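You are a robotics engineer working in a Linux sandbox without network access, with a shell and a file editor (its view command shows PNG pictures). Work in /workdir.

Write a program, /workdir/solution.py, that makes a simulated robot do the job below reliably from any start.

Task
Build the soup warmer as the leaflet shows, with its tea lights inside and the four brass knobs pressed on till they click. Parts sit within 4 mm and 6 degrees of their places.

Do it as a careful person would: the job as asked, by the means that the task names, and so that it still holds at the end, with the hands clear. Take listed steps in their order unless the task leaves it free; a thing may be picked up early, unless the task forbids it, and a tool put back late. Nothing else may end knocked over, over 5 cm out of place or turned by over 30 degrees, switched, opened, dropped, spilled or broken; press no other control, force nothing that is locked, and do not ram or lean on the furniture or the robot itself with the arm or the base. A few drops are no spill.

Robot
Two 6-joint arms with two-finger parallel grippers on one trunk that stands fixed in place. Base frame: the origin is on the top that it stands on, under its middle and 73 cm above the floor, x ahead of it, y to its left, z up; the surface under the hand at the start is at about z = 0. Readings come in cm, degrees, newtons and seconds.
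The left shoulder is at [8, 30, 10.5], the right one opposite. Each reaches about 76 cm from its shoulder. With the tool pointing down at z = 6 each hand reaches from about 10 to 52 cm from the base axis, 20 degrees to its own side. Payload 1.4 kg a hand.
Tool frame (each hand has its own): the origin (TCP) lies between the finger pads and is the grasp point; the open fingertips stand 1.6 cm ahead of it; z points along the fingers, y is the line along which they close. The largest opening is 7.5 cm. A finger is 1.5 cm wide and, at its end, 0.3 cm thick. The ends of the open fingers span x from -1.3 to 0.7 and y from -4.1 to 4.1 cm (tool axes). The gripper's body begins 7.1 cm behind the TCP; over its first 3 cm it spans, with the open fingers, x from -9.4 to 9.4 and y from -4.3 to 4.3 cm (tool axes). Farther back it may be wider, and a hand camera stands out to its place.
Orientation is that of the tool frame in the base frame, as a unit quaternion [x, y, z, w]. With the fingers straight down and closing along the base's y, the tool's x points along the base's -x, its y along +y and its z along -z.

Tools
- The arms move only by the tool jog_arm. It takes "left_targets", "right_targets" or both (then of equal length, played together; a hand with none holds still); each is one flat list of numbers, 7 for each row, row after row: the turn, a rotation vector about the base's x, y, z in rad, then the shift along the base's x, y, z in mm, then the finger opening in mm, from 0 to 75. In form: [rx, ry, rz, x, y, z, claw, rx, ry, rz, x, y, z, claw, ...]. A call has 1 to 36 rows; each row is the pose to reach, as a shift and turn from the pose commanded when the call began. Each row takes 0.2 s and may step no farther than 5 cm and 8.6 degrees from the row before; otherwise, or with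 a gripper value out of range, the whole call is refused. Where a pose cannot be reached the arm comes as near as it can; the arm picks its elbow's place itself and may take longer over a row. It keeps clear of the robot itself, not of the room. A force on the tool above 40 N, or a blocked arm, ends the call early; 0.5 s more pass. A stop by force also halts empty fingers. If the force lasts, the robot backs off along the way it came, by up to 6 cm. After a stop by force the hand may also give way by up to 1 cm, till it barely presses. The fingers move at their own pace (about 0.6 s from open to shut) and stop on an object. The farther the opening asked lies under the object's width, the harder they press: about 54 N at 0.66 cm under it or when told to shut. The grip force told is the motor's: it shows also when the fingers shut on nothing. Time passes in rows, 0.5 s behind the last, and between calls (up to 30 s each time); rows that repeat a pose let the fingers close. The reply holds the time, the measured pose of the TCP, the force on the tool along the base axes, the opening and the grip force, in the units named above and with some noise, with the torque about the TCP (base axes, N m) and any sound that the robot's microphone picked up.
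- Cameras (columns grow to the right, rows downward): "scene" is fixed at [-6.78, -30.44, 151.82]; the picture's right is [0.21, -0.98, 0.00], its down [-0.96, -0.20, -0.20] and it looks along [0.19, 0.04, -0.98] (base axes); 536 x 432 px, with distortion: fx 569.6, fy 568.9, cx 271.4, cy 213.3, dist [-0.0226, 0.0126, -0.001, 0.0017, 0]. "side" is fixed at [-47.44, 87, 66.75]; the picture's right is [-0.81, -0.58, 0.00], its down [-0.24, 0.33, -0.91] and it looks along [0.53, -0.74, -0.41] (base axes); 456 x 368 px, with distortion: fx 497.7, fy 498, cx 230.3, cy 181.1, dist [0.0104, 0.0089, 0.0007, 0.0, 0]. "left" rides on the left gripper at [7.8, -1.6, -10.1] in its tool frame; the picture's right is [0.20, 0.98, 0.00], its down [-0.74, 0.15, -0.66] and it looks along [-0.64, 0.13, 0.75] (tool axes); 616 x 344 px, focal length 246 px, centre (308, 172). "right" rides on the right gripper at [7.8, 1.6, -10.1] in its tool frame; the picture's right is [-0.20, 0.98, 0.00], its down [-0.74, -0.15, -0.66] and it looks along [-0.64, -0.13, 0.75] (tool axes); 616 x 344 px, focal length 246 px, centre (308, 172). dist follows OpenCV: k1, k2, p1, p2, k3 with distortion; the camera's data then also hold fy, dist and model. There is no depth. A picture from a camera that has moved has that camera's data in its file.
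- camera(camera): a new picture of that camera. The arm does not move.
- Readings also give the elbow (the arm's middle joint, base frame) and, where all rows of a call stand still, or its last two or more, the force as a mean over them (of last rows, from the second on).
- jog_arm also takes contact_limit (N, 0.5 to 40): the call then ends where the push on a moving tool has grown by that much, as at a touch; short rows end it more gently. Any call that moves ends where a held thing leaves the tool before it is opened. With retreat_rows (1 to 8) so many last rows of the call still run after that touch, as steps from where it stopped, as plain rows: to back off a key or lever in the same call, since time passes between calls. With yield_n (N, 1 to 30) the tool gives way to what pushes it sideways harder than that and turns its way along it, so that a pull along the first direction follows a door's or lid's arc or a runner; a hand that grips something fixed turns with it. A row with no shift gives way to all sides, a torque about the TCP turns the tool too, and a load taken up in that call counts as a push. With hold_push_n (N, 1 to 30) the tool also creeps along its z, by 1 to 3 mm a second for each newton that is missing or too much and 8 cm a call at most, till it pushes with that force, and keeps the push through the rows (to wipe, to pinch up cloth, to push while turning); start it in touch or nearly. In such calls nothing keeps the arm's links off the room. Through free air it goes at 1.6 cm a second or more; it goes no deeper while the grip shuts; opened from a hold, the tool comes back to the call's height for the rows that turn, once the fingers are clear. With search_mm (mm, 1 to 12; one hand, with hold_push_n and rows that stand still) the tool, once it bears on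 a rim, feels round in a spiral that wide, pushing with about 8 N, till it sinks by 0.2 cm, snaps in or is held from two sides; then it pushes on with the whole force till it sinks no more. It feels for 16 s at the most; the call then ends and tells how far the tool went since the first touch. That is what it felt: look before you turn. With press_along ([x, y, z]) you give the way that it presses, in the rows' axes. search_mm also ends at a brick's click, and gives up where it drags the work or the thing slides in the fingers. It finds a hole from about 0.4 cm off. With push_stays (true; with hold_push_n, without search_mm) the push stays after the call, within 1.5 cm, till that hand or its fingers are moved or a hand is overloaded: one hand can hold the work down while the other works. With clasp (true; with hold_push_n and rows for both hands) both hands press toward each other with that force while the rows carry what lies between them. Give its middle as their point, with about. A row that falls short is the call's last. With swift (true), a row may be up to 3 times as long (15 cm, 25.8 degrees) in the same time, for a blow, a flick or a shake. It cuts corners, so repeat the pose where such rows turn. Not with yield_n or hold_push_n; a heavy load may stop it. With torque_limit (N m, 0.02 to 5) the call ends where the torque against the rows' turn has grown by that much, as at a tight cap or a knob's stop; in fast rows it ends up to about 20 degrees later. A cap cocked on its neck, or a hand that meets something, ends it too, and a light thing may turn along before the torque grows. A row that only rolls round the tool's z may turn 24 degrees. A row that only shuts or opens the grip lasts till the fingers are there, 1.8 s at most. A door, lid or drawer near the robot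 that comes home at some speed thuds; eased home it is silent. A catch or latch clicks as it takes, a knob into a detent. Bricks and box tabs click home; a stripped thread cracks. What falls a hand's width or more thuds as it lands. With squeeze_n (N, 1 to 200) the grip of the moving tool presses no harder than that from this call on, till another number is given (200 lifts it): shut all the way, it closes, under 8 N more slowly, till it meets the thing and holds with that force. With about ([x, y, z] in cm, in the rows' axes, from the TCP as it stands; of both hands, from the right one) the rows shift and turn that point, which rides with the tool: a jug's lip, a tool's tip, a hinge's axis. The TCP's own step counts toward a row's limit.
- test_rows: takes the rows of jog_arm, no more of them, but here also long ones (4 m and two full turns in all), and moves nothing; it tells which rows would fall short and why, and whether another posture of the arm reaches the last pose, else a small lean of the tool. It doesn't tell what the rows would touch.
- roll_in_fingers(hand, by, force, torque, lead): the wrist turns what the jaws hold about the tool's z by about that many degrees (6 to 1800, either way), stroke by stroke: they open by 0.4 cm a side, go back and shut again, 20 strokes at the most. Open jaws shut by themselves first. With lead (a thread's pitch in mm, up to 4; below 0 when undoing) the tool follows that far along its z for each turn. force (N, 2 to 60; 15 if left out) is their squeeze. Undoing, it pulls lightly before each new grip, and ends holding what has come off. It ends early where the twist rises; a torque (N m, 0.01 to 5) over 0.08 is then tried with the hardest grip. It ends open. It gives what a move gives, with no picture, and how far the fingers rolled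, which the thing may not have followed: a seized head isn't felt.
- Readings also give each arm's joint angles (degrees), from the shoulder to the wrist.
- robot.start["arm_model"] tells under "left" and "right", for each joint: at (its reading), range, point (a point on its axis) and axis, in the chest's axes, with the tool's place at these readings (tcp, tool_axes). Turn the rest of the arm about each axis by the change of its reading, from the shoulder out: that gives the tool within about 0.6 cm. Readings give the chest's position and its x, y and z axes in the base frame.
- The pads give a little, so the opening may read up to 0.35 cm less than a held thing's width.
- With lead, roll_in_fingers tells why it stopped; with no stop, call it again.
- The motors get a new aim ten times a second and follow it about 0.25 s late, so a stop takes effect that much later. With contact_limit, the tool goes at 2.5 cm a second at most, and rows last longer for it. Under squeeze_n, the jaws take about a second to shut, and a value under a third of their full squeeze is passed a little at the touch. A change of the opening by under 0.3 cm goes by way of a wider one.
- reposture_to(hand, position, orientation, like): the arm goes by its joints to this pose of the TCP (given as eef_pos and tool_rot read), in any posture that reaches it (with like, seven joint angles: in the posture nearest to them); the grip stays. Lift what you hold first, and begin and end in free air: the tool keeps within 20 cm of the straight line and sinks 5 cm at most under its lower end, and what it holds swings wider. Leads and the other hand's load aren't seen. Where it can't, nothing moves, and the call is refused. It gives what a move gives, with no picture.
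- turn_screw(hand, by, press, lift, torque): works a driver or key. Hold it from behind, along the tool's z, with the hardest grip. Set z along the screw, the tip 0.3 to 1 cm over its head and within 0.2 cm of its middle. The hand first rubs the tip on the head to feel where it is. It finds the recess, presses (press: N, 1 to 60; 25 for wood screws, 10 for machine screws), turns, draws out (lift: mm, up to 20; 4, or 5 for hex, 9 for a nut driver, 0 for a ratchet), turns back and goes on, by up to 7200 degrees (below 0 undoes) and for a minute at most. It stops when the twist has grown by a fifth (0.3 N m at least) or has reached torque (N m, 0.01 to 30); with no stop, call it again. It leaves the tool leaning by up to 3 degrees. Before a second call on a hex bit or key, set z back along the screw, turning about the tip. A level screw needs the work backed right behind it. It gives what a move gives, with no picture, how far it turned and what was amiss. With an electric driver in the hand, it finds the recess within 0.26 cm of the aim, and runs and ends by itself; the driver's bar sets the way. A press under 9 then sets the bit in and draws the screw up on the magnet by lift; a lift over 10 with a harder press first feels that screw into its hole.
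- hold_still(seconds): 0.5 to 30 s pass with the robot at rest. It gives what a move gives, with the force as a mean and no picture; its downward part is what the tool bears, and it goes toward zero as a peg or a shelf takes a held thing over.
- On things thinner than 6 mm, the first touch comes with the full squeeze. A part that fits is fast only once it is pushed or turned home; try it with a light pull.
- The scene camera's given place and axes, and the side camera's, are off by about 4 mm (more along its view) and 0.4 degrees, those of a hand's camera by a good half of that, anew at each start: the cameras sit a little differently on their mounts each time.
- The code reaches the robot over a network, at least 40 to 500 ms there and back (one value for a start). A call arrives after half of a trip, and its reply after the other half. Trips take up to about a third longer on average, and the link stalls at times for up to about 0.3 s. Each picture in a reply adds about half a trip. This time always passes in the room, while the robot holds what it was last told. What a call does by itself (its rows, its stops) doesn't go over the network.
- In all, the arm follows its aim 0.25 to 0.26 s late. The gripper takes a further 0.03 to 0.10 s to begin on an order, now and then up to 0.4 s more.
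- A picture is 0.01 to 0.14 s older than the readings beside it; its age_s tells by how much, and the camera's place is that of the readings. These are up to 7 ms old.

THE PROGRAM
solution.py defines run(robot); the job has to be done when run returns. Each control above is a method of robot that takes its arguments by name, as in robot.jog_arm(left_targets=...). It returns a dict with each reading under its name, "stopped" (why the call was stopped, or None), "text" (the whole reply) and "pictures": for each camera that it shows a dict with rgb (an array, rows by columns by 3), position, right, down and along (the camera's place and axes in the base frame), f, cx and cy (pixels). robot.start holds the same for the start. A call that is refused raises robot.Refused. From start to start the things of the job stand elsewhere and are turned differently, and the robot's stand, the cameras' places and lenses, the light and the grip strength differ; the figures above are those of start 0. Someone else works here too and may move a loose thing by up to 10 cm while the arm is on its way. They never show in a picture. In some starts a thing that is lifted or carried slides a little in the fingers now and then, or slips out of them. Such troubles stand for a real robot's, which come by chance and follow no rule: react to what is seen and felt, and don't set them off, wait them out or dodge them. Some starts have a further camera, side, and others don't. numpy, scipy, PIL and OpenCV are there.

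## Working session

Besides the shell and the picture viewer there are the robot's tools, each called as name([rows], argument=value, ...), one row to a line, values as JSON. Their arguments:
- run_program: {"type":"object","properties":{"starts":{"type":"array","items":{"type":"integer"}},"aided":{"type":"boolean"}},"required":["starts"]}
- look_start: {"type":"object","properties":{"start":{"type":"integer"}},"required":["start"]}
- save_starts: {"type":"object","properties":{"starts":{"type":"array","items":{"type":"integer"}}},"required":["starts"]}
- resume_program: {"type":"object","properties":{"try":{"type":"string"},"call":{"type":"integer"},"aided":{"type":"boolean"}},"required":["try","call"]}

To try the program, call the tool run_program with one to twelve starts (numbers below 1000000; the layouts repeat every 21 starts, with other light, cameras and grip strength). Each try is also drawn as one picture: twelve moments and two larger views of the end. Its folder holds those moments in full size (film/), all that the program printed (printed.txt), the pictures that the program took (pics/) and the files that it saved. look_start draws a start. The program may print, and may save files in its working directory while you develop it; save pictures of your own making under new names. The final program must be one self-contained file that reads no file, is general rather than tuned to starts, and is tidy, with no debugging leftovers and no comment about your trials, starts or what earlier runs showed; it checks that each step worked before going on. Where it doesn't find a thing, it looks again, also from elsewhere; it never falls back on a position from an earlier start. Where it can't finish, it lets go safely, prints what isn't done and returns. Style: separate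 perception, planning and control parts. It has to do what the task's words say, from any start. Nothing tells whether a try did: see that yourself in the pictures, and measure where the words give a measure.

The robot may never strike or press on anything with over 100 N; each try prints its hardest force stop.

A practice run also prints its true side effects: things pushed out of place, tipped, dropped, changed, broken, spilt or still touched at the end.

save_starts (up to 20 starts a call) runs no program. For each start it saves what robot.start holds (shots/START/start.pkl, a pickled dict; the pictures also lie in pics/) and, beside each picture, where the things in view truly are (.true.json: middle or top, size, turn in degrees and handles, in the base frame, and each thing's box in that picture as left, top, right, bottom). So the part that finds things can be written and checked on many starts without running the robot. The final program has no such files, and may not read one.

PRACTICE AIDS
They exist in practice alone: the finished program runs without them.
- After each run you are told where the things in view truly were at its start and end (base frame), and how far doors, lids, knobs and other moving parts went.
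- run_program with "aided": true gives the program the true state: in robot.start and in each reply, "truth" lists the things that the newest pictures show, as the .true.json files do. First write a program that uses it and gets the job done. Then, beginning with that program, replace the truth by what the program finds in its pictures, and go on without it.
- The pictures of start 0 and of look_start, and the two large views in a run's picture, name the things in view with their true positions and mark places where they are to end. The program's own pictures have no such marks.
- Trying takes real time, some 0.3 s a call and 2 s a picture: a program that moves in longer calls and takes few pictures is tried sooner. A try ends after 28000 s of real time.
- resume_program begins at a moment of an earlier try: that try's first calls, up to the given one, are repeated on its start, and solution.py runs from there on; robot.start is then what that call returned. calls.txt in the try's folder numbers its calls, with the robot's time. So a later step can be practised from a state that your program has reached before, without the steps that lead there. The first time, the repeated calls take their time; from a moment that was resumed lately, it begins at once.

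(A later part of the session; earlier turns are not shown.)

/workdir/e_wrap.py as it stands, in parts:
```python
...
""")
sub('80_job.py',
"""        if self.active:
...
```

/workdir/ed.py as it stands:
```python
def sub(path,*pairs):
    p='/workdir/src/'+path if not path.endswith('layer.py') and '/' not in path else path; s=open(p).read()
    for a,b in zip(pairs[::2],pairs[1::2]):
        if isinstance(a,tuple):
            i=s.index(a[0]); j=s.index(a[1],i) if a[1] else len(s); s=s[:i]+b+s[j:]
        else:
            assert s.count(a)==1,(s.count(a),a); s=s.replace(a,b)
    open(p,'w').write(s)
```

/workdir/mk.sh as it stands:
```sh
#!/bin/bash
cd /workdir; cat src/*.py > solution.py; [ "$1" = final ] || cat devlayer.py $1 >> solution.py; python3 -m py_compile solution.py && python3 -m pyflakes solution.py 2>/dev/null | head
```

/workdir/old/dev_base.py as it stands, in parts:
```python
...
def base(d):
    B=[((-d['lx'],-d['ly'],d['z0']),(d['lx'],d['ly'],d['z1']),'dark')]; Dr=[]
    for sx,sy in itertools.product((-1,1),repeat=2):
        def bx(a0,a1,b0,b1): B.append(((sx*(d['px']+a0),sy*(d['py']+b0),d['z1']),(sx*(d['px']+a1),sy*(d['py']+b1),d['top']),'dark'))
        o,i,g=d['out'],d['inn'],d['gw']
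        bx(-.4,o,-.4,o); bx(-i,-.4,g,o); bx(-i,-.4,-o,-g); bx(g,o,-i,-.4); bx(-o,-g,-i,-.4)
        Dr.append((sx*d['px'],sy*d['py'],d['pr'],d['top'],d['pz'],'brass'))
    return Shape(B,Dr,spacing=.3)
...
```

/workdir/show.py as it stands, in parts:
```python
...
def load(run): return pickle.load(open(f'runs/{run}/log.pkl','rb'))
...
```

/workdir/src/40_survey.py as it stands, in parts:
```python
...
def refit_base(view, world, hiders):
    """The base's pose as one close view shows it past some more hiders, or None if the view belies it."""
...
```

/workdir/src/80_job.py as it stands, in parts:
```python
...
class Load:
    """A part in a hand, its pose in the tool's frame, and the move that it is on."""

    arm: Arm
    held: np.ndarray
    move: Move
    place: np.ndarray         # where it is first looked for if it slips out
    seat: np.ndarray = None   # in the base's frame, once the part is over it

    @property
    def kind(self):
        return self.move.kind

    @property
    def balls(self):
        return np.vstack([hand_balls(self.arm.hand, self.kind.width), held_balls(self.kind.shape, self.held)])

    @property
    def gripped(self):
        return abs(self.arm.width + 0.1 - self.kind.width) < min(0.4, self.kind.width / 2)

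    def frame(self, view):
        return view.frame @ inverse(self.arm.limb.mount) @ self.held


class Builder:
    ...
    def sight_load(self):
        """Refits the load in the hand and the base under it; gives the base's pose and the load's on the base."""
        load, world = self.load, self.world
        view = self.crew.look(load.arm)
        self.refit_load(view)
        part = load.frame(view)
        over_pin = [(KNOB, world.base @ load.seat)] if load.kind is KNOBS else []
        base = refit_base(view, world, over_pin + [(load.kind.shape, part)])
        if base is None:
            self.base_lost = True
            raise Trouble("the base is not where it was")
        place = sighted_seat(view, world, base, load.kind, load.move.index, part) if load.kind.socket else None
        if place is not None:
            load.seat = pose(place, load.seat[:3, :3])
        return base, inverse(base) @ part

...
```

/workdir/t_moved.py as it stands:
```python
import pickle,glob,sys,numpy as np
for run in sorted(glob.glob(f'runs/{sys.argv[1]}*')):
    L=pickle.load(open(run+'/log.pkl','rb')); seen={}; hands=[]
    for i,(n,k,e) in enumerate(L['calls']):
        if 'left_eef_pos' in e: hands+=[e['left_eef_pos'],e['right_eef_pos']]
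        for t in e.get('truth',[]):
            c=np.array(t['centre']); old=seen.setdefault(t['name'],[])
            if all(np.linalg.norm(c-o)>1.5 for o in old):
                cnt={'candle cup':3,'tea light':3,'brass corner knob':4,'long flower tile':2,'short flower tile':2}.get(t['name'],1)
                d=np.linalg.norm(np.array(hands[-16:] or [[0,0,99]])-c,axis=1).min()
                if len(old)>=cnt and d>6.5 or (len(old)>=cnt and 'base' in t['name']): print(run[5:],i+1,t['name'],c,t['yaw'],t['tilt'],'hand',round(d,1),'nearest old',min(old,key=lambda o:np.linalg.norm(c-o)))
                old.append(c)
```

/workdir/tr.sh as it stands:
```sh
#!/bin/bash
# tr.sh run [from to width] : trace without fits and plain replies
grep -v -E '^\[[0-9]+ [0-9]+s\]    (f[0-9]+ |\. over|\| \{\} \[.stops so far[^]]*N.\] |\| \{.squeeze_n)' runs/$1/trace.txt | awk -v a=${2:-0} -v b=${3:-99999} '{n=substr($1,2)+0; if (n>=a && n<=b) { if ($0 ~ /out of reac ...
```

View /workdir/v/a.png

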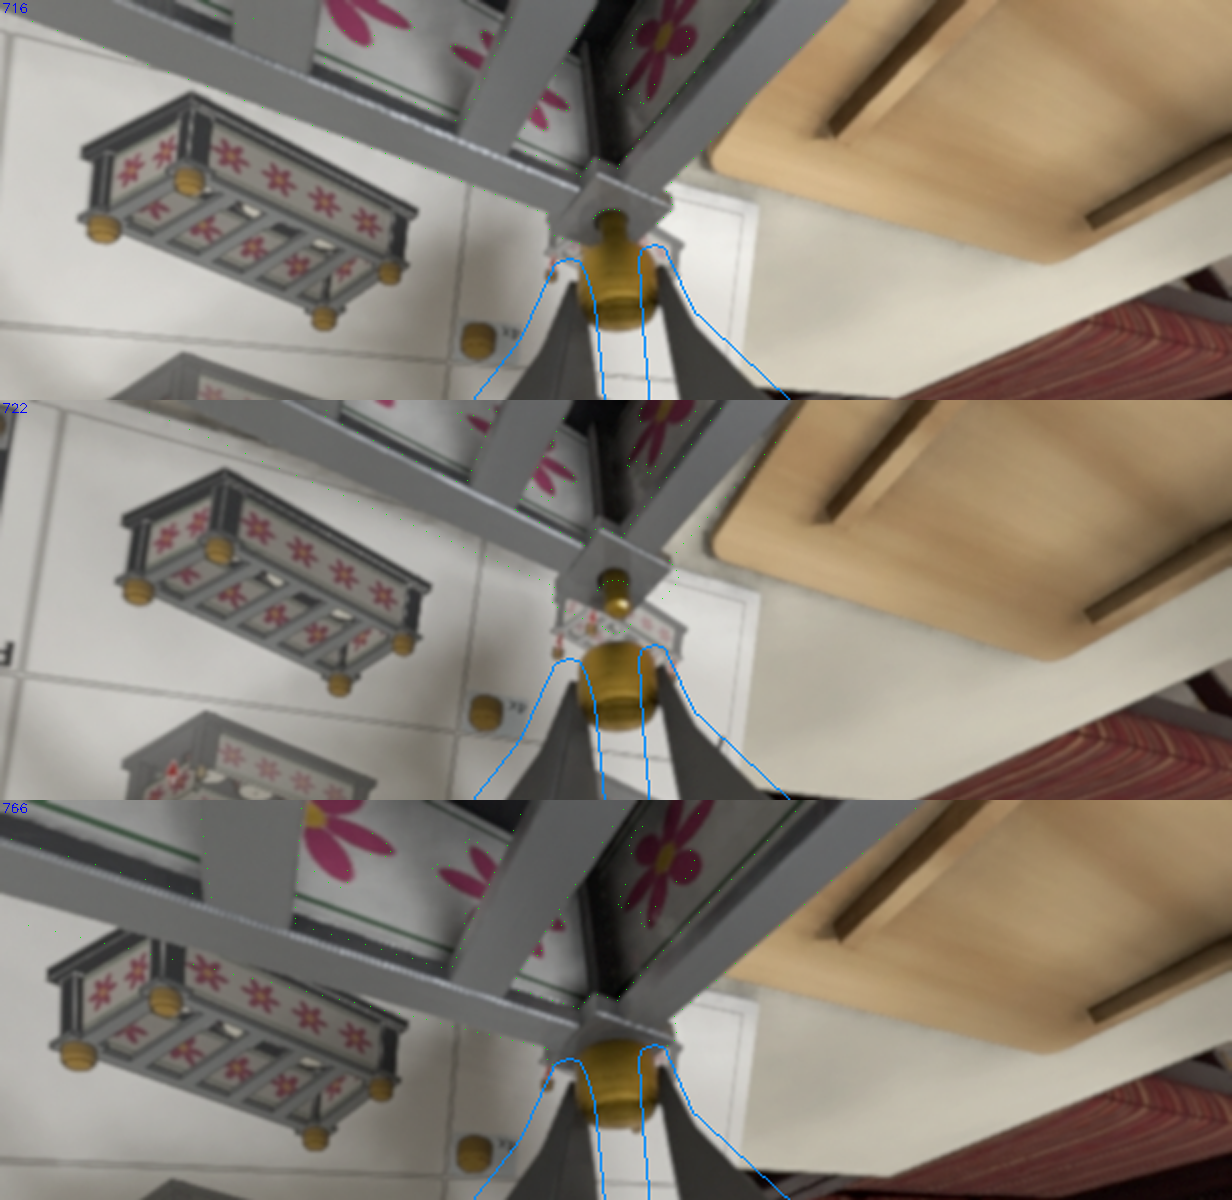

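```bash
cd /workdir && ./tr.sh 030_start98 720 965 130 | grep -v wriggle | cut -c1-130 | head -60; echo; ./tr.sh 030_start85 625 700 150 | head -20
```

```text
[721] -> truth [17.8, 9.4, 0.9] y173.0 T0 knob[18.2 9.2 0.8]T0rl+0.15+0.20
[721] pick left knob[18.2 9.2 0.8]T0rl c1.3 ->0 [41.5 12.3 9.4]T0 pitch10
[733] seat 0
[752] . in [-2.6 -1.4 10.7 1.4 -2.5 0.5] 0.45 1.07 [0. 0.]
[776] . in [1.4 1.1 11.7 -0. -1. -0.1] 0.45 1.17 [0.3 0.11]
[798] . in [-2.5 -1.8 11.2 0. -1. 0.3] 0.45 1.12 [-0.04 -0.04]
[820] . in [3.3 0.1 11.7 0.1 -1.2 -0.2] 0.45 1.17 [0.34 -0.01]
[838] . in [-3.5 -0.4 11.6 0.1 -1.1 -0.1] 0.45 1.16 [-0.2 0.07]
[851] . in [-0.1 -3.4 11.7 -0.1 -0.8 -0. ] 0.45 1.17 [0.19 -0.11]
[873] . in [-0.4 2. 11.8 -0.1 -1.1 -0.1] 0.45 1.18 [0.06 0.3 ]
[896] . in [-2.6 -2.5 11.2 0.3 -2.2 -0.1] 0.45 1.12 [-0.03 -0.07]
[916] . in [-4.2 1.9 11.8 0.7 -2.7 0. ] 0.45 1.18 [-0.22 0.21]
[918] TROUBLE a knob does not go into its seat
[918] -> truth [40.8, 12.9, 12.3] y-159.0 T1 NOT
[918] recover
[919] set_down
[926] examine knob[18. 9. 1.]T0l left
[932] -> truth [17.7, 9.1, 0.9] y173.0 T0 knob[18.1 9.1 0.8]T0l+0.21
[932] pick left knob[18.1 9.1 0.8]T0l c1.4 ->0 [41.7 12.3 9.4]T0 pitch15
[945] seat 0
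[957] . in [-0.5 0.2 6.6 0.1 -0. 0.3] 0.45 0.66 [0. 0.]
[959] | {} ['heard: snap'] [1.5, -2.1, 3.0] 2.08 58.1
[961] confirm knob 0 left
[962] -> truth [41.3, 12.6, 9.4] y-129.0 T0 SEATED

[628] -> truth [32.3, -25.5, 1.3] y127.0 T33 knob[43.8 6.8 0.8]T180l+0.17 knob[31.8 -25.1 1.3]T47r+0.00 knob[57.3 -9.8 0.8]T0 knob[8.1 -0.2 0.8]T0
[628] examine knob[8.1 -0.2 0.8]T0 left
[638] -> truth [7.9, -0.2, 0.9] y60.0 T0 knob[43.8 6.8 0.8]T180l+0.17 knob[31.8 -25.1 1.3]T47r+0.00 knob[7.5 0.1 0.8]T0l+0.11 knob[57.3 -9.8 0.8]T0
[638] pick right knob[31.8 -25.1 1.3]T47r c2.0 ->1 [32.6 10.5 9.4]T0 pitch22
[639] ? (row 29: joint 4 at its end (1 is at the shoulder); short by 2.0 cm an
[651] seat 1
[651] TROUBLE a knob cannot be seated as it is held
[651] -> truth [44.1, 6.5, 0.9] y-151.0 T180 NOT
[651] recover
[652] set_down
[659] examine knob[21. 9. 1.]T0r right
[665] -> truth [21.3, 8.8, 0.9] y-75.0 T0 knob[43.8 6.8 0.8]T180l+0.17 knob[7.5 0.1 0.8]T0l+0.11 knob[21.1 9. 0.8]T0r+0.10 knob[57.3 -9.8 0.8]T0
[665] examine knob[21.1 9. 0.8]T0r left
[674] -> truth [21.3, 8.8, 0.9] y-75.0 T0 knob[43.8 6.8 0.8]T180l+0.17 knob[7.5 0.1 0.8]T0l+0.11 knob[21. 9.1 0.8]T0rl+0.10+0.08 knob[57.3 -9.8 0.8]T0
[674] pick left knob[21. 9.1 0.8]T0rl c1.1 ->3 [32.6 30.5 9.4]T0 pitch5
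[686] seat 3
```

```bash
cd /workdir && python3 - <<'EOF'
from ed import sub
sub('80_job.py',
"""    seat: np.ndarray = None   # in the base's frame, once the part is over it
""","""    seat: np.ndarray = None   # in the base's frame, once the part is over it
    base: np.ndarray = None   # as the last view showed it
""",
"""        base = refit_base(view, world, over_pin + [(load.kind.shape, part)])
        if base is None:
            self.base_lost = True
""","""        shown = refit_base(view, world, over_pin + [(load.kind.shape, part)])
        base, load.base = load.base if shown is None else shown, shown
        if base is None:
            self.base_lost = True
            self.planner.barred[load.arm.hand].append(load.arm.joints)
""",
'''        """Refits the load in the hand and the base under it; gives the base's pose and the load's on the base."""
''','''        """Refits the load in the hand and the base under it; gives the base's pose and the load's on the base.

        One poor view of the base is bridged by the view before it.
        """
''')
EOF
./mk.sh; grep -h "held thing\|slipped out" runs/0{1,2,3}*/trace.txt | grep TROUBLE | wc -l; for f in $(grep -l "TROUBLE.*\(held thing\|slipped out\)" runs/0{1,2,3}*/trace.txt); do awk -v f=${f:5:13} '/\] pick /{p=$5" "$6} /\] (seat|set_down)/{s=$3} /\] pick /{s="pick"} /TROUBLE.*(held thing|slipped out)/{print f,$1,substr(p,1,10),s}' $f; done
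```

```text
13
011_start10/t [56 cup[ 9.9 seat
011_start10/t [225 tea light[ pick
011_start2/tr [513 tea light[ seat
011_start3/tr [69 cup[21.1 1 seat
022_start19/t [973 knob[ 22.2 pick
024_start19/t [467 long tile[ pick
025_start19/t [931 knob[ 22.3 set_down
026_start26/t [140 cup[26.2 1 pick
026_start27/t [635 knob[ 15.5 pick
027_start58/t [712 knob[28.4  pick
029_start73/t [70 cup[27.2 4 pick
029_start75/t [726 knob[ 8.5 seat
030_start91/t [822 knob[17.8  seat
```

```bash
cd /workdir && ./tr.sh 024_start19 440 520 170 | head -30; ./tr.sh 030_start91 805 860 190 | head -24; timeout 100 python3 t_z4.py 030 | tail -20;  timeout 100 python3 t_moved.py 030 | tail
```

```text
[441] TROUBLE a pose is out of reach
[441] -> truth [41.0, -0.7, 13.2] y-105.0 T7 NOT
[441] recover
[442] set_down
[450] examine long tile[37.1 -32.1 4. ]T0r right
[456] -> truth [37.6, -32.7, 3.7] y-92.0 T0 long tile[37.1 -32. 4. ]T0r-0.13
[456] pick right long tile[37.1 -32. 4. ]T0r c2.3 ->0 [40.8 -0.2 4.6]T0 pitch10
[467] TROUBLE a long tile slipped out of the fingers
[467] recover
[469] miss
[469] search long tile
[810] -> truth [18.6, 6.3, 1.8] y-11.0 T0 knob[17.8 6.1 1.7]T0lr+0.23+0.06
[810] pick right knob[17.8 6.1 1.7]T0lr c1.2 ->2 [32. -3.6 9.3]T0 pitch10
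[819] seat 2
[822] | {} ['stopped in row 8 (right hand): the held thing left the tool; the commanded pose is now the measured one'] STOP stopped in row 8 (right hand): the held thing left the tool; the c
[822] TROUBLE the right arm stopped in row 8 (right hand): the held thing left the tool; the commanded pose is now the measured one
[822] -> truth [21.7, -4.8, 9.4] y-74.0 T0 NOT
[822] recover
[824] miss
[824] examine knob[17.8 6.1 1.7]T0r right
[830] miss
[830] -> truth [18.7, 9.8, 2.0] y39.0 T90 knob[17.7 8.8 1.7]T0
[830] examine knob[17.7 8.8 1.7]T0 right
[836] -> truth [18.7, 9.8, 2.0] y39.0 T90 knob[18.1 9.5 2. ]T90r+0.10
[836] pick right knob[18.1 9.5 2. ]T90r c4.8 ->None [18. 6. 1.9]T0 pitch40
[838] ? (row 18: joint 6 at its end (1 is at the shoulder); short by 0.4 cm an
[847] set_down
[854] examine knob[18. 6. 1.9]T0r right
[860] -> truth [18.8, 6.4, 1.8] y-132.0 T0 knob[18.2 6.1 1.7]T0r+0.07
[860] pick right knob[18.2 6.1 1.7]T0r c1.2 ->2 [32. -3.6 9.3]T0 pitch10
030_start84 199:w3.7[1.3 1.5 1.7]
030_start85 102:w4.76[1.6 1.2 1.3]
030_start88 193:w4.66[1.5 1.2 1.2]
030_start91 817LOST:w2.09[1.3]
030_start92 706:w2.09[1.  1.  0.6]
030_start93 297:w3.68[1.4 1.4 1.6] 744:w2.06[1.6]
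CUP 34 [[1.22, 1.29, 1.42, 1.51, 1.59], [4.55, 4.57, 4.63, 4.71, 4.74], [25.76, 26.76, 28.6, 30.85, 31.8]]
LIGHT 34 [[1.17, 1.31, 1.41, 1.49, 1.55], [3.61, 3.63, 3.66, 3.69, 3.7], [20.17, 20.91, 22.8, 24.87, 25.0]]
LONG_TILE 20 [[0.96, 1.1, 1.42, 2.51, 3.04], [0.41, 0.43, 0.44, 0.46, 0.49], [49.38, 49.97, 54.4, 60.1, 60.26]]
SHORT_TILE 20 [[0.95, 1.0, 1.12, 1.22, 1.38], [0.39, 0.41, 0.42, 0.44, 0.45], [49.48, 50.16, 54.4, 59.96, 60.58]]
GRATE 10 [[0.37, 0.48, 0.63, 0.71, 0.75], [5.14, 5.14, 5.17, 5.18, 5.19], [50.13, 50.37, 54.45, 59.29, 60.02]]
KNOB 65 [[0.91, 1.05, 1.15, 1.34, 1.57], [2.01, 2.04, 2.07, 2.09, 2.1], [49.56, 50.12, 54.5, 60.06, 60.51]]
030_start101 239 tea light [11.5 20.3  0.9] 73.0 0 hand 8.4 nearest old [14.1 22.2  0.9]
030_start101 240 tea light [10.2 19.4  0.9] 74.0 0 hand 9.4 nearest old [11.5 20.3  0.9]
030_start104 9 beech board [ 33.  -50.5   1.3] -90.0 0 hand 21.5 nearest old [33.  10.5  1.1]
030_start91 243 tea light [-3.2 12.7  0.9] 92.0 0 hand 10.3 nearest old [ 4.4 14.2  0.9]
030_start92 100 beech board [28.  25.5  1.1] -90.0 0 hand 23.5 nearest old [ 28.  -35.5   1.3]
030_start92 781 brass corner knob [ 12.6 -10.5   0.9] -30.0 180 hand 10.3 nearest old [14.6 -2.5  2.1]
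```

run_program(starts=[86,87,89,90,94,95,96,97,99,100,102,103], aided=true)

```text
start 86: the program ran to its end; ended at 911 s after 700 calls; force stops 0; side effects: none; picture: runs/031_start86/film.png
truly, at the start (base frame, cm): warmer base middle [32.3, 2.2, 4.8], turned -87.0 degrees; candle cup middle [21.7, 40.4, 1.8], turned 83.0 degrees; tea light middle [25.4, 33.1, 1.8], turned 68.0 degrees; candle cup middle [36.2, 51.4, 0.9], turned -147.0 degrees; tea light middle [9.4, 13.3, 0.9], turned -9.0 degrees; candle cup middle [19.1, 22.5, 1.8], turned -32.0 degrees; tea light middle [16.5, -8.6, 0.9], turned -57.0 degrees; long flower tile middle [44.2, -30.5, 3.7], turned -90.0 degrees; long flower tile middle [38.8, -30.5, 3.7], turned -90.0 degrees; short flower tile middle [33.0, -23.7, 3.7], turned -90.0 degrees; short flower tile middle [33.0, -37.3, 3.7], turned -90.0 degrees; warmer grate middle [39.0, 30.5, 2.4], turned -90.0 degrees; brass corner knob middle [42.1, -17.1, 1.8], turned 78.0 degrees; brass corner knob middle [19.4, 8.4, 0.9], turned -148.0 degrees; brass corner knob middle [15.9, -1.3, 0.9], turned -15.0 degrees; brass corner knob middle [20.1, -45.7, 1.3], turned -170.0 degrees
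truly, at the end (base frame, cm): warmer base middle [32.3, 2.2, 4.8], turned -87.0 degrees; candle cup middle [32.1, 8.1, 2.7], turned -4.0 degrees; tea light middle [32.1, 8.1, 3.1], turned 12.0 degrees; candle cup middle [32.3, 2.3, 2.7], turned 123.0 degrees; tea light middle [32.3, 2.4, 3.1], turned -9.0 degrees; candle cup middle [32.7, -3.7, 2.7], turned -78.0 degrees; tea light middle [32.6, -3.8, 3.1], turned -70.0 degrees; long flower tile middle [26.8, 2.0, 4.6], turned 93.0 degrees; long flower tile middle [37.8, 2.5, 4.6], turned 93.0 degrees; short flower tile middle [32.8, -7.8, 4.6], turned -177.0 degrees; short flower tile middle [31.9, 12.2, 4.6], turned 3.0 degrees; warmer grate middle [32.4, 2.3, 8.1], turned -87.0 degrees; brass corner knob middle [27.3, -8.1, 9.4], turned 110.0 degrees; brass corner knob middle [37.4, 12.4, 9.4], turned -86.0 degrees; brass corner knob middle [26.4, 11.9, 9.4], turned 17.0 degrees; brass corner knob middle [38.3, -7.6, 9.4], turned -50.0 degrees
seated 15 calls 700 time 911.2 cpu 98 |

start 87: the program ran to its end; ended at 1117 s after 922 calls; force stops 1, the hardest at 45 N; side effects: none; picture: runs/031_start87/film.png
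truly, at the start (base frame, cm): warmer base middle [36.7, 21.1, 4.8], turned -74.0 degrees; candle cup middle [12.2, 42.0, 0.9], turned -82.0 degrees; tea light middle [27.0, 50.3, 1.8], turned 1.0 degrees; candle cup middle [20.7, 14.0, 0.9], turned -9.0 degrees; tea light middle [5.6, 48.2, 0.9], turned -160.0 degrees; candle cup middle [19.6, 69.2, 0.9], turned -49.0 degrees; tea light middle [30.4, 70.1, 0.9], turned 73.0 degrees; long flower tile middle [42.5, -9.3, 3.7], turned -91.0 degrees; long flower tile middle [37.1, -9.2, 3.7], turned -91.0 degrees; short flower tile middle [31.5, -2.2, 3.7], turned -91.0 degrees; short flower tile middle [31.1, -15.8, 3.7], turned -91.0 degrees; warmer grate middle [39.0, 50.5, 2.4], turned -90.0 degrees; brass corner knob middle [21.5, -29.8, 0.9], turned 32.0 degrees; brass corner knob middle [58.0, -2.9, 0.9], turned 29.0 degrees; brass corner knob middle [51.4, -10.6, 0.9], turned -86.0 degrees; brass corner knob middle [27.7, -1.9, 1.8], turned 89.0 degrees
truly, at the end (base frame, cm): warmer base middle [36.7, 21.1, 4.8], turned -74.0 degrees; candle cup middle [35.0, 26.8, 2.7], turned -127.0 degrees; tea light middle [36.8, 20.9, 3.1], turned -60.0 degrees; candle cup middle [36.7, 21.0, 2.7], turned 23.0 degrees; tea light middle [34.8, 26.8, 3.1], turned 81.0 degrees; candle cup middle [38.3, 15.3, 2.7], turned -138.0 degrees; tea light middle [38.3, 15.4, 3.1], turned -14.0 degrees; long flower tile middle [42.0, 22.5, 4.6], turned -74.0 degrees; long flower tile middle [31.4, 19.5, 4.6], turned -74.0 degrees; short flower tile middle [33.9, 30.7, 4.6], turned 16.0 degrees; short flower tile middle [39.3, 11.5, 4.6], turned 16.0 degrees; warmer grate middle [36.6, 21.1, 8.1], turned -74.0 degrees; brass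 corner knob middle [39.3, 32.2, 9.4], turned -148.0 degrees; brass corner knob middle [44.7, 12.9, 9.4], turned -92.0 degrees; brass corner knob middle [34.1, 10.0, 9.4], turned -56.0 degrees; brass corner knob middle [28.7, 29.3, 9.4], turned 134.0 degrees
seated 15 calls 922 time 1117.1 cpu 133 | 765 the right arm stopped in row 5 (right hand): the held thing  | 831 the left arm stopped in row 1 (left hand): the force on the

start 89: the program ran to its end; ended at 903 s after 735 calls; force stops 0; side effects: none; picture: runs/031_start89/film.png
truly, at the start (base frame, cm): warmer base middle [32.6, -21.6, 4.8], turned 6.0 degrees; candle cup middle [25.9, 18.1, 1.8], turned 158.0 degrees; tea light middle [15.6, -6.6, 0.9], turned 92.0 degrees; candle cup middle [21.2, 3.1, 1.8], turned 25.0 degrees; tea light middle [15.6, -15.5, 0.9], turned 159.0 degrees; candle cup middle [9.6, 1.3, 0.9], turned 142.0 degrees; tea light middle [15.0, 16.5, 0.9], turned 45.0 degrees; long flower tile middle [42.8, -50.2, 3.7], turned -93.0 degrees; long flower tile middle [37.4, -49.9, 3.7], turned -93.0 degrees; short flower tile middle [32.0, -42.8, 3.7], turned -93.0 degrees; short flower tile middle [31.2, -56.4, 3.7], turned -93.0 degrees; warmer grate middle [39.0, 10.5, 2.4], turned -90.0 degrees; brass corner knob middle [24.0, -59.2, 1.8], turned -123.0 degrees; brass corner knob middle [31.5, -68.5, 0.9], turned 108.0 degrees; brass corner knob middle [16.8, -26.8, 0.9], turned 98.0 degrees; brass corner knob middle [12.0, -49.5, 0.9], turned -54.0 degrees
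truly, at the end (base frame, cm): warmer base middle [32.6, -21.6, 4.8], turned 6.0 degrees; candle cup middle [38.6, -21.1, 2.7], turned 103.0 degrees; tea light middle [26.8, -22.3, 3.1], turned 40.0 degrees; candle cup middle [32.6, -21.6, 2.7], turned -14.0 degrees; tea light middle [32.6, -21.5, 3.1], turned 77.0 degrees; candle cup middle [26.7, -22.3, 2.7], turned 90.0 degrees; tea light middle [38.4, -21.1, 3.1], turned -68.0 degrees; long flower tile middle [33.3, -27.1, 4.6], turned 6.0 degrees; long flower tile middle [32.1, -16.2, 4.6], turned 6.0 degrees; short flower tile middle [42.6, -20.6, 4.6], turned 96.0 degrees; short flower tile middle [22.6, -22.7, 4.6], turned 96.0 degrees; warmer grate middle [32.7, -21.6, 8.1], turned 6.0 degrees; brass corner knob middle [23.2, -28.1, 9.4], turned -57.0 degrees; brass corner knob middle [43.1, -26.1, 9.4], turned 175.0 degrees; brass corner knob middle [42.0, -15.2, 9.4], turned -60.0 degrees; brass corner knob middle [22.1, -17.2, 9.4], turned 58.0 degrees
seated 15 calls 735 time 902.5 cpu 98 |

start 90: the program ran to its end; ended at 825 s after 689 calls; force stops 0; side effects: none; picture: runs/031_start90/film.png
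truly, at the start (base frame, cm): warmer base middle [24.7, -10.5, 4.8], turned -168.0 degrees; candle cup middle [19.7, 41.4, 0.9], turned 160.0 degrees; tea light middle [24.6, 5.3, 1.5], turned 142.0 degrees; candle cup middle [1.0, 12.5, 0.9], turned -68.0 degrees; tea light middle [18.7, 17.1, 1.8], turned -19.0 degrees; candle cup middle [38.1, 41.1, 0.9], turned -151.0 degrees; tea light middle [20.8, 23.2, 1.8], turned 92.0 degrees; long flower tile middle [44.2, -40.5, 3.7], turned -90.0 degrees; long flower tile middle [38.8, -40.5, 3.7], turned -90.0 degrees; short flower tile middle [33.0, -33.7, 3.7], turned -90.0 degrees; short flower tile middle [33.0, -47.3, 3.7], turned -90.0 degrees; warmer grate middle [38.2, 19.8, 2.4], turned -91.0 degrees; brass corner knob middle [20.7, -46.8, 1.8], turned 30.0 degrees; brass corner knob middle [29.1, -28.2, 1.8], turned -30.0 degrees; brass corner knob middle [15.7, -25.4, 0.9], turned -40.0 degrees; brass corner knob middle [19.9, -58.8, 0.9], turned -177.0 degrees
truly, at the end (base frame, cm): warmer base middle [24.7, -10.5, 4.8], turned -168.0 degrees; candle cup middle [30.5, -9.2, 2.7], turned 36.0 degrees; tea light middle [30.4, -9.3, 3.1], turned 111.0 degrees; candle cup middle [18.7, -11.8, 2.7], turned -41.0 degrees; tea light middle [18.6, -11.7, 3.1], turned -83.0 degrees; candle cup middle [24.6, -10.5, 2.7], turned 131.0 degrees; tea light middle [24.6, -10.5, 3.1], turned 29.0 degrees; long flower tile middle [23.5, -5.1, 4.6], turned 12.0 degrees; long flower tile middle [25.9, -15.8, 4.6], turned 12.0 degrees; short flower tile middle [34.5, -8.4, 4.6], turned 102.0 degrees; short flower tile middle [14.9, -12.6, 4.6], turned 102.0 degrees; warmer grate middle [24.7, -10.5, 8.1], turned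 -168.0 degrees; brass corner knob middle [13.8, -7.3, 9.4], turned 163.0 degrees; brass corner knob middle [33.3, -3.0, 9.4], turned 27.0 degrees; brass corner knob middle [16.1, -18.0, 9.4], turned 122.0 degrees; brass corner knob middle [35.7, -13.8, 9.4], turned -90.0 degrees
seated 15 calls 689 time 824.8 cpu 85 |

start 94: the program ran to its end; ended at 1017 s after 721 calls; force stops 0; side effects: none; picture: runs/031_start94/film.png
truly, at the start (base frame, cm): warmer base middle [33.0, 20.0, 4.8], turned -90.0 degrees; candle cup middle [27.6, 47.3, 1.8], turned -105.0 degrees; tea light middle [36.1, 72.4, 0.9], turned 95.0 degrees; candle cup middle [10.7, 45.6, 0.9], turned -39.0 degrees; tea light middle [22.3, 30.3, 0.9], turned 3.0 degrees; candle cup middle [15.7, 18.8, 0.9], turned 5.0 degrees; tea light middle [7.4, 65.0, 0.9], turned 158.0 degrees; long flower tile middle [41.2, -12.6, 3.7], turned -93.0 degrees; long flower tile middle [35.8, -12.3, 3.7], turned -93.0 degrees; short flower tile middle [30.4, -5.2, 3.7], turned -93.0 degrees; short flower tile middle [29.6, -18.7, 3.7], turned -93.0 degrees; warmer grate middle [39.0, 50.5, 2.4], turned -90.0 degrees; brass corner knob middle [44.5, 22.7, 0.9], turned -148.0 degrees; brass corner knob middle [23.3, 4.4, 0.9], turned -13.0 degrees; brass corner knob middle [45.0, 13.2, 0.9], turned 178.0 degrees; brass corner knob middle [19.4, 10.1, 0.9], turned -48.0 degrees
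truly, at the end (base frame, cm): warmer base middle [33.0, 20.0, 4.8], turned -90.0 degrees; candle cup middle [33.1, 20.0, 2.7], turned -166.0 degrees; tea light middle [33.0, 13.8, 3.1], turned 8.0 degrees; candle cup middle [32.9, 26.1, 2.7], turned -104.0 degrees; tea light middle [32.8, 26.1, 3.1], turned -150.0 degrees; candle cup middle [33.1, 13.9, 2.7], turned -11.0 degrees; tea light middle [33.1, 20.1, 3.1], turned 53.0 degrees; long flower tile middle [27.5, 20.1, 4.6], turned -90.0 degrees; long flower tile middle [38.5, 20.0, 4.6], turned -90.0 degrees; short flower tile middle [33.1, 10.0, 4.6], turned 0.0 degrees; short flower tile middle [33.0, 30.0, 4.6], turned 0.0 degrees; warmer grate middle [33.0, 20.1, 8.1], turned -90.0 degrees; brass corner knob middle [38.5, 30.0, 9.4], turned -88.0 degrees; brass corner knob middle [27.5, 30.0, 9.4], turned 62.0 degrees; brass corner knob middle [38.5, 10.0, 9.4], turned 119.0 degrees; brass corner knob middle [27.5, 10.0, 9.4], turned -33.0 degrees
seated 15 calls 721 time 1016.9 cpu 88 |

start 95: the program ran to its end; ended at 1266 s after 948 calls; force stops 0; side effects: none; picture: runs/031_start95/film.png
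truly, at the start (base frame, cm): warmer base middle [30.0, -5.0, 4.8], turned -94.0 degrees; candle cup middle [2.9, 14.1, 0.9], turned 111.0 degrees; tea light middle [42.5, 6.6, 0.9], turned 161.0 degrees; candle cup middle [19.6, 44.8, 1.4], turned 20.0 degrees; tea light middle [20.0, 35.2, 1.8], turned -103.0 degrees; candle cup middle [9.1, -5.2, 0.9], turned 114.0 degrees; tea light middle [18.1, 20.0, 1.6], turned -174.0 degrees; long flower tile middle [44.2, -35.5, 3.7], turned -90.0 degrees; long flower tile middle [38.8, -35.5, 3.7], turned -90.0 degrees; short flower tile middle [33.0, -28.7, 3.7], turned -90.0 degrees; short flower tile middle [33.0, -42.3, 3.7], turned -90.0 degrees; warmer grate middle [38.5, 29.3, 2.4], turned -90.0 degrees; brass corner knob middle [16.8, -4.4, 0.9], turned -166.0 degrees; brass corner knob middle [41.3, -14.9, 0.9], turned 170.0 degrees; brass corner knob middle [14.0, -30.9, 0.9], turned -153.0 degrees; brass corner knob middle [25.2, -49.3, 1.8], turned 83.0 degrees
truly, at the end (base frame, cm): warmer base middle [30.0, -5.0, 4.8], turned -94.0 degrees; candle cup middle [30.1, -4.9, 2.7], turned 103.0 degrees; tea light middle [30.2, -5.0, 3.1], turned 140.0 degrees; candle cup middle [30.5, 1.1, 2.7], turned -118.0 degrees; tea light middle [30.6, 1.1, 3.1], turned 163.0 degrees; candle cup middle [29.5, -11.0, 2.7], turned 109.0 degrees; tea light middle [29.5, -11.0, 3.1], turned 107.0 degrees; long flower tile middle [35.5, -5.3, 4.6], turned 86.0 degrees; long flower tile middle [24.5, -4.6, 4.6], turned 86.0 degrees; short flower tile middle [30.6, 5.0, 4.6], turned 177.0 degrees; short flower tile middle [29.4, -14.9, 4.6], turned -4.0 degrees; warmer grate middle [30.0, -5.0, 8.1], turned -94.0 degrees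; brass corner knob middle [34.8, -15.3, 9.4], turned 143.0 degrees; brass corner knob middle [25.2, 5.3, 9.4], turned -165.0 degrees; brass corner knob middle [36.2, 4.6, 9.4], turned 157.0 degrees; brass corner knob middle [23.8, -14.6, 9.4], turned 169.0 degrees
seated 15 calls 948 time 1265.5 cpu 145 | 100 the left arm did not get to a place

start 96: the program ran to its end; ended at 1418 s after 909 calls; force stops 0; side effects: none; picture: runs/031_start96/film.png
truly, at the start (base frame, cm): warmer base middle [35.1, 17.7, 4.8], turned -93.0 degrees; candle cup middle [29.2, 71.6, 0.9], turned 152.0 degrees; tea light middle [25.1, 40.2, 1.8], turned -64.0 degrees; candle cup middle [13.6, 52.7, 0.9], turned 43.0 degrees; tea light middle [11.9, 43.9, 0.9], turned -104.0 degrees; candle cup middle [17.0, 28.8, 0.9], turned -106.0 degrees; tea light middle [12.2, 14.3, 0.9], turned 134.0 degrees; long flower tile middle [43.9, -10.4, 3.7], turned -89.0 degrees; long flower tile middle [38.5, -10.5, 3.7], turned -89.0 degrees; short flower tile middle [32.6, -3.8, 3.7], turned -89.0 degrees; short flower tile middle [32.8, -17.4, 3.7], turned -89.0 degrees; warmer grate middle [39.0, 50.5, 2.4], turned -90.0 degrees; brass corner knob middle [8.8, -7.0, 0.9], turned 47.0 degrees; brass corner knob middle [13.5, 2.8, 0.9], turned -44.0 degrees; brass corner knob middle [28.5, -14.8, 1.8], turned 29.0 degrees; brass corner knob middle [14.3, -6.8, 0.9], turned 78.0 degrees
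truly, at the end (base frame, cm): warmer base middle [35.1, 17.7, 4.8], turned -93.0 degrees; candle cup middle [35.5, 23.7, 2.7], turned 104.0 degrees; tea light middle [34.9, 17.6, 3.1], turned -127.0 degrees; candle cup middle [34.8, 11.7, 2.7], turned -65.0 degrees; tea light middle [34.9, 11.8, 3.1], turned 118.0 degrees; candle cup middle [35.1, 17.6, 2.7], turned 161.0 degrees; tea light middle [35.4, 23.7, 3.1], turned 146.0 degrees; long flower tile middle [29.6, 18.0, 4.6], turned -93.0 degrees; long flower tile middle [40.6, 17.3, 4.6], turned -93.0 degrees; short flower tile middle [35.8, 27.6, 4.6], turned -3.0 degrees; short flower tile middle [34.4, 7.6, 4.6], turned 177.0 degrees; warmer grate middle [35.2, 17.8, 8.1], turned -93.0 degrees; brass corner knob middle [29.0, 8.0, 9.4], turned 89.0 degrees; brass corner knob middle [30.2, 28.0, 9.4], turned 13.0 degrees; brass corner knob middle [40.0, 7.4, 9.4], turned 55.0 degrees; brass corner knob middle [41.2, 27.3, 9.4], turned 135.0 degrees
seated 15 calls 909 time 1417.3 cpu 146 |

start 97: the program ran to its end; ended at 861 s after 720 calls; force stops 0; side effects: none; picture: runs/031_start97/film.png
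truly, at the start (base frame, cm): warmer base middle [35.6, -20.9, 4.8], turned -100.0 degrees; candle cup middle [20.5, -16.0, 0.9], turned -147.0 degrees; tea light middle [21.6, 25.0, 1.6], turned -61.0 degrees; candle cup middle [28.2, 10.5, 1.8], turned -90.0 degrees; tea light middle [9.0, 1.3, 0.9], turned 161.0 degrees; candle cup middle [25.7, -2.9, 1.8], turned 141.0 degrees; tea light middle [9.6, 11.4, 0.9], turned -154.0 degrees; long flower tile middle [44.2, -50.5, 3.7], turned -90.0 degrees; long flower tile middle [38.8, -50.5, 3.7], turned -90.0 degrees; short flower tile middle [33.0, -43.7, 3.7], turned -90.0 degrees; short flower tile middle [33.0, -57.3, 3.7], turned -90.0 degrees; warmer grate middle [39.0, 10.5, 2.4], turned -90.0 degrees; brass corner knob middle [25.8, -63.0, 1.8], turned -20.0 degrees; brass corner knob middle [32.2, -65.6, 1.3], turned 23.0 degrees; brass corner knob middle [58.3, -47.6, 0.9], turned 37.0 degrees; brass corner knob middle [20.9, -62.7, 1.8], turned -5.0 degrees
truly, at the end (base frame, cm): warmer base middle [35.6, -20.9, 4.8], turned -100.0 degrees; candle cup middle [35.5, -20.9, 2.7], turned -172.0 degrees; tea light middle [36.5, -15.0, 3.1], turned 106.0 degrees; candle cup middle [34.5, -26.7, 2.7], turned -85.0 degrees; tea light middle [34.5, -26.8, 3.1], turned 121.0 degrees; candle cup middle [36.6, -15.1, 2.7], turned 100.0 degrees; tea light middle [35.3, -20.9, 3.1], turned 137.0 degrees; long flower tile middle [40.9, -21.9, 4.6], turned 80.0 degrees; long flower tile middle [30.1, -20.0, 4.6], turned 80.0 degrees; short flower tile middle [33.7, -30.8, 4.6], turned -10.0 degrees; short flower tile middle [37.3, -11.0, 4.6], turned -10.0 degrees; warmer grate middle [35.6, -21.0, 8.1],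 turned -100.0 degrees; brass corner knob middle [28.4, -29.8, 9.4], turned 44.0 degrees; brass corner knob middle [39.2, -31.7, 9.4], turned 94.0 degrees; brass corner knob middle [42.7, -12.1, 9.4], turned 55.0 degrees; brass corner knob middle [31.9, -10.1, 9.4], turned 89.0 degrees
seated 15 calls 720 time 861.3 cpu 77 |

start 99: the program ran to its end; ended at 1284 s after 829 calls; force stops 0; side effects: none; picture: runs/031_start99/film.png
truly, at the start (base frame, cm): warmer base middle [31.7, 7.9, 4.8], turned -87.0 degrees; candle cup middle [19.1, 44.8, 1.8], turned -163.0 degrees; tea light middle [23.5, 56.5, 0.9], turned 5.0 degrees; candle cup middle [44.1, 19.5, 0.9], turned -82.0 degrees; tea light middle [19.3, 15.9, 0.9], turned -29.0 degrees; candle cup middle [19.4, 26.0, 1.8], turned -100.0 degrees; tea light middle [19.0, 0.7, 0.9], turned 177.0 degrees; long flower tile middle [44.2, -20.5, 3.7], turned -90.0 degrees; long flower tile middle [38.8, -20.5, 3.7], turned -90.0 degrees; short flower tile middle [33.0, -13.7, 3.7], turned -90.0 degrees; short flower tile middle [33.0, -27.3, 3.7], turned -90.0 degrees; warmer grate middle [37.6, 38.8, 2.4], turned -89.0 degrees; brass corner knob middle [11.7, -10.7, 0.9], turned 59.0 degrees; brass corner knob middle [51.6, -18.0, 0.9], turned 114.0 degrees; brass corner knob middle [17.9, -19.1, 1.3], turned -15.0 degrees; brass corner knob middle [45.2, -5.4, 1.3], turned 59.0 degrees
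truly, at the end (base frame, cm): warmer base middle [31.8, 7.9, 4.8], turned -87.0 degrees; candle cup middle [31.8, 8.0, 2.7], turned 96.0 degrees; tea light middle [31.6, 14.1, 3.1], turned -97.0 degrees; candle cup middle [32.1, 2.1, 2.7], turned -134.0 degrees; tea light middle [32.1, 2.0, 3.1], turned 34.0 degrees; candle cup middle [31.5, 14.0, 2.7], turned -172.0 degrees; tea light middle [31.9, 8.1, 3.1], turned -135.0 degrees; long flower tile middle [37.2, 8.3, 4.6], turned -87.0 degrees; long flower tile middle [26.3, 7.8, 4.6], turned -87.0 degrees; short flower tile middle [31.3, 17.9, 4.6], turned 2.0 degrees; short flower tile middle [32.2, -2.1, 4.6], turned -177.0 degrees; warmer grate middle [31.7, 7.9, 8.1], turned -88.0 degrees; brass corner knob middle [26.7, -2.3, 9.4], turned 47.0 degrees; brass corner knob middle [37.7, -1.8, 9.4], turned 177.0 degrees; brass corner knob middle [36.8, 18.2, 9.4], turned 170.0 degrees; brass corner knob middle [25.8, 17.7, 9.4], turned 123.0 degrees
seated 15 calls 829 time 1283.5 cpu 115 |

start 100: the program ran to its end; ended at 982 s after 724 calls; force stops 0; side effects: none; picture: runs/031_start100/film.png
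truly, at the start (base frame, cm): warmer base middle [26.7, 19.9, 4.8], turned -73.0 degrees; candle cup middle [25.4, 53.7, 1.8], turned 93.0 degrees; tea light middle [27.7, 42.5, 1.8], turned -130.0 degrees; candle cup middle [4.3, 46.1, 0.9], turned -108.0 degrees; tea light middle [31.7, 66.1, 1.3], turned 112.0 degrees; candle cup middle [5.9, 63.4, 0.9], turned 93.0 degrees; tea light middle [21.1, 36.8, 1.8], turned 83.0 degrees; long flower tile middle [43.0, -10.5, 3.7], turned -89.0 degrees; long flower tile middle [37.6, -10.6, 3.7], turned -89.0 degrees; short flower tile middle [31.7, -3.9, 3.7], turned -89.0 degrees; short flower tile middle [32.0, -17.5, 3.7], turned -89.0 degrees; warmer grate middle [39.0, 50.5, 2.4], turned -90.0 degrees; brass corner knob middle [11.6, 16.8, 0.9], turned -91.0 degrees; brass corner knob middle [45.0, 21.2, 0.9], turned 56.0 degrees; brass corner knob middle [9.3, 5.8, 0.9], turned -26.0 degrees; brass corner knob middle [28.3, -9.5, 1.8], turned 95.0 degrees
truly, at the end (base frame, cm): warmer base middle [26.7, 19.9, 4.8], turned -73.0 degrees; candle cup middle [26.8, 19.8, 2.7], turned 16.0 degrees; tea light middle [26.9, 19.7, 3.1], turned 168.0 degrees; candle cup middle [28.5, 14.2, 2.7], turned 104.0 degrees; tea light middle [25.0, 25.6, 3.1], turned 41.0 degrees; candle cup middle [25.0, 25.7, 2.7], turned -38.0 degrees; tea light middle [28.5, 14.3, 3.1], turned -6.0 degrees; long flower tile middle [21.5, 18.3, 4.6], turned -73.0 degrees; long flower tile middle [32.1, 21.4, 4.6], turned -73.0 degrees; short flower tile middle [23.7, 29.4, 4.6], turned 17.0 degrees; short flower tile middle [29.8, 10.4, 4.6], turned -163.0 degrees; warmer grate middle [26.7, 19.8, 8.1], turned -73.0 degrees; brass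 corner knob middle [35.0, 11.9, 9.4], turned -89.0 degrees; brass corner knob middle [24.4, 8.7, 9.4], turned 9.0 degrees; brass corner knob middle [29.0, 31.0, 9.4], turned 37.0 degrees; brass corner knob middle [18.5, 27.8, 9.4], turned -173.0 degrees
seated 15 calls 724 time 982.3 cpu 108 |

start 102: the program ran to its end; ended at 810 s after 687 calls; force stops 0; side effects: none; picture: runs/031_start102/film.png
truly, at the start (base frame, cm): warmer base middle [30.0, 13.7, 4.8], turned 174.0 degrees; candle cup middle [39.9, 31.4, 0.9], turned 16.0 degrees; tea light middle [23.4, 54.6, 1.8], turned -116.0 degrees; candle cup middle [5.5, 52.6, 0.9], turned 84.0 degrees; tea light middle [20.8, 44.2, 1.8], turned -176.0 degrees; candle cup middle [15.3, 33.1, 0.9], turned 154.0 degrees; tea light middle [14.5, 44.9, 0.9], turned 46.0 degrees; long flower tile middle [44.2, -10.5, 3.7], turned -90.0 degrees; long flower tile middle [38.8, -10.5, 3.7], turned -90.0 degrees; short flower tile middle [33.0, -3.7, 3.7], turned -90.0 degrees; short flower tile middle [33.0, -17.3, 3.7], turned -90.0 degrees; warmer grate middle [39.0, 50.5, 2.4], turned -90.0 degrees; brass corner knob middle [8.9, 3.1, 0.9], turned -68.0 degrees; brass corner knob middle [20.6, 26.5, 0.9], turned 126.0 degrees; brass corner knob middle [20.5, -21.9, 1.8], turned 60.0 degrees; brass corner knob middle [26.5, -7.2, 1.8], turned 102.0 degrees
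truly, at the end (base frame, cm): warmer base middle [30.0, 13.7, 4.8], turned 174.0 degrees; candle cup middle [24.0, 14.3, 2.7], turned -20.0 degrees; tea light middle [29.8, 13.8, 3.1], turned 149.0 degrees; candle cup middle [29.9, 13.8, 2.7], turned -41.0 degrees; tea light middle [24.0, 14.1, 3.1], turned 103.0 degrees; candle cup middle [35.9, 13.0, 2.7], turned 135.0 degrees; tea light middle [35.7, 13.1, 3.1], turned -79.0 degrees; long flower tile middle [29.5, 8.2, 4.6], turned 174.0 degrees; long flower tile middle [30.5, 19.2, 4.6], turned -6.0 degrees; short flower tile middle [39.9, 12.8, 4.6], turned -96.0 degrees; short flower tile middle [20.0, 14.8, 4.6], turned -96.0 degrees; warmer grate middle [30.0, 13.7, 8.1], turned 174.0 degrees; brass corner knob middle [19.4, 9.3, 9.4], turned -44.0 degrees; brass corner knob middle [40.5, 18.2, 9.4], turned 60.0 degrees; brass corner knob middle [39.3, 7.2, 9.4], turned 116.0 degrees; brass corner knob middle [20.6, 20.2, 9.4], turned 141.0 degrees
seated 15 calls 687 time 810.1 cpu 81 |

start 103: the program ran to its end; ended at 1230 s after 954 calls; force stops 0; side effects: none; picture: runs/031_start103/film.png
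truly, at the start (base frame, cm): warmer base middle [35.7, 1.3, 4.8], turned 74.0 degrees; candle cup middle [34.0, 49.7, 0.9], turned 39.0 degrees; tea light middle [13.1, 46.3, 0.9], turned -155.0 degrees; candle cup middle [17.9, -2.8, 0.9], turned -106.0 degrees; tea light middle [11.6, 13.6, 0.9], turned -163.0 degrees; candle cup middle [20.4, 5.7, 0.9], turned 50.0 degrees; tea light middle [21.5, 17.9, 1.8], turned -93.0 degrees; long flower tile middle [43.0, -29.9, 3.7], turned -92.0 degrees; long flower tile middle [37.6, -29.8, 3.7], turned -92.0 degrees; short flower tile middle [32.0, -22.8, 3.7], turned -92.0 degrees; short flower tile middle [31.6, -36.4, 3.7], turned -92.0 degrees; warmer grate middle [39.0, 30.5, 2.4], turned -90.0 degrees; brass corner knob middle [22.8, -32.4, 1.8], turned -56.0 degrees; brass corner knob middle [15.8, -8.9, 0.9], turned -44.0 degrees; brass corner knob middle [5.9, -45.4, 0.9], turned -89.0 degrees; brass corner knob middle [27.3, -36.0, 1.8], turned -128.0 degrees
truly, at the end (base frame, cm): warmer base middle [35.7, 1.3, 4.8], turned 74.0 degrees; candle cup middle [37.5, 7.1, 2.7], turned -52.0 degrees; tea light middle [35.9, 1.4, 3.1], turned 69.0 degrees; candle cup middle [33.9, -4.5, 2.7], turned -122.0 degrees; tea light middle [33.8, -4.5, 3.1], turned -179.0 degrees; candle cup middle [35.8, 1.4, 2.7], turned 20.0 degrees; tea light middle [37.6, 7.1, 3.1], turned -94.0 degrees; long flower tile middle [30.5, 2.9, 4.6], turned -106.0 degrees; long flower tile middle [41.0, -0.2, 4.6], turned -106.0 degrees; short flower tile middle [38.5, 10.9, 4.6], turned 164.0 degrees; short flower tile middle [32.9, -8.3, 4.6], turned -16.0 degrees; warmer grate middle [35.8, 1.4, 8.1], turned -106.0 degrees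; brass corner knob middle [38.1, -9.9, 9.4], turned 19.0 degrees; brass corner knob middle [33.2, 12.4, 9.4], turned -1.0 degrees; brass corner knob middle [43.8, 9.3, 9.4], turned 135.0 degrees; brass corner knob middle [27.6, -6.8, 9.4], turned -69.0 degrees
seated 15 calls 954 time 1229.8 cpu 122 | 488 a pose is out of reach
```

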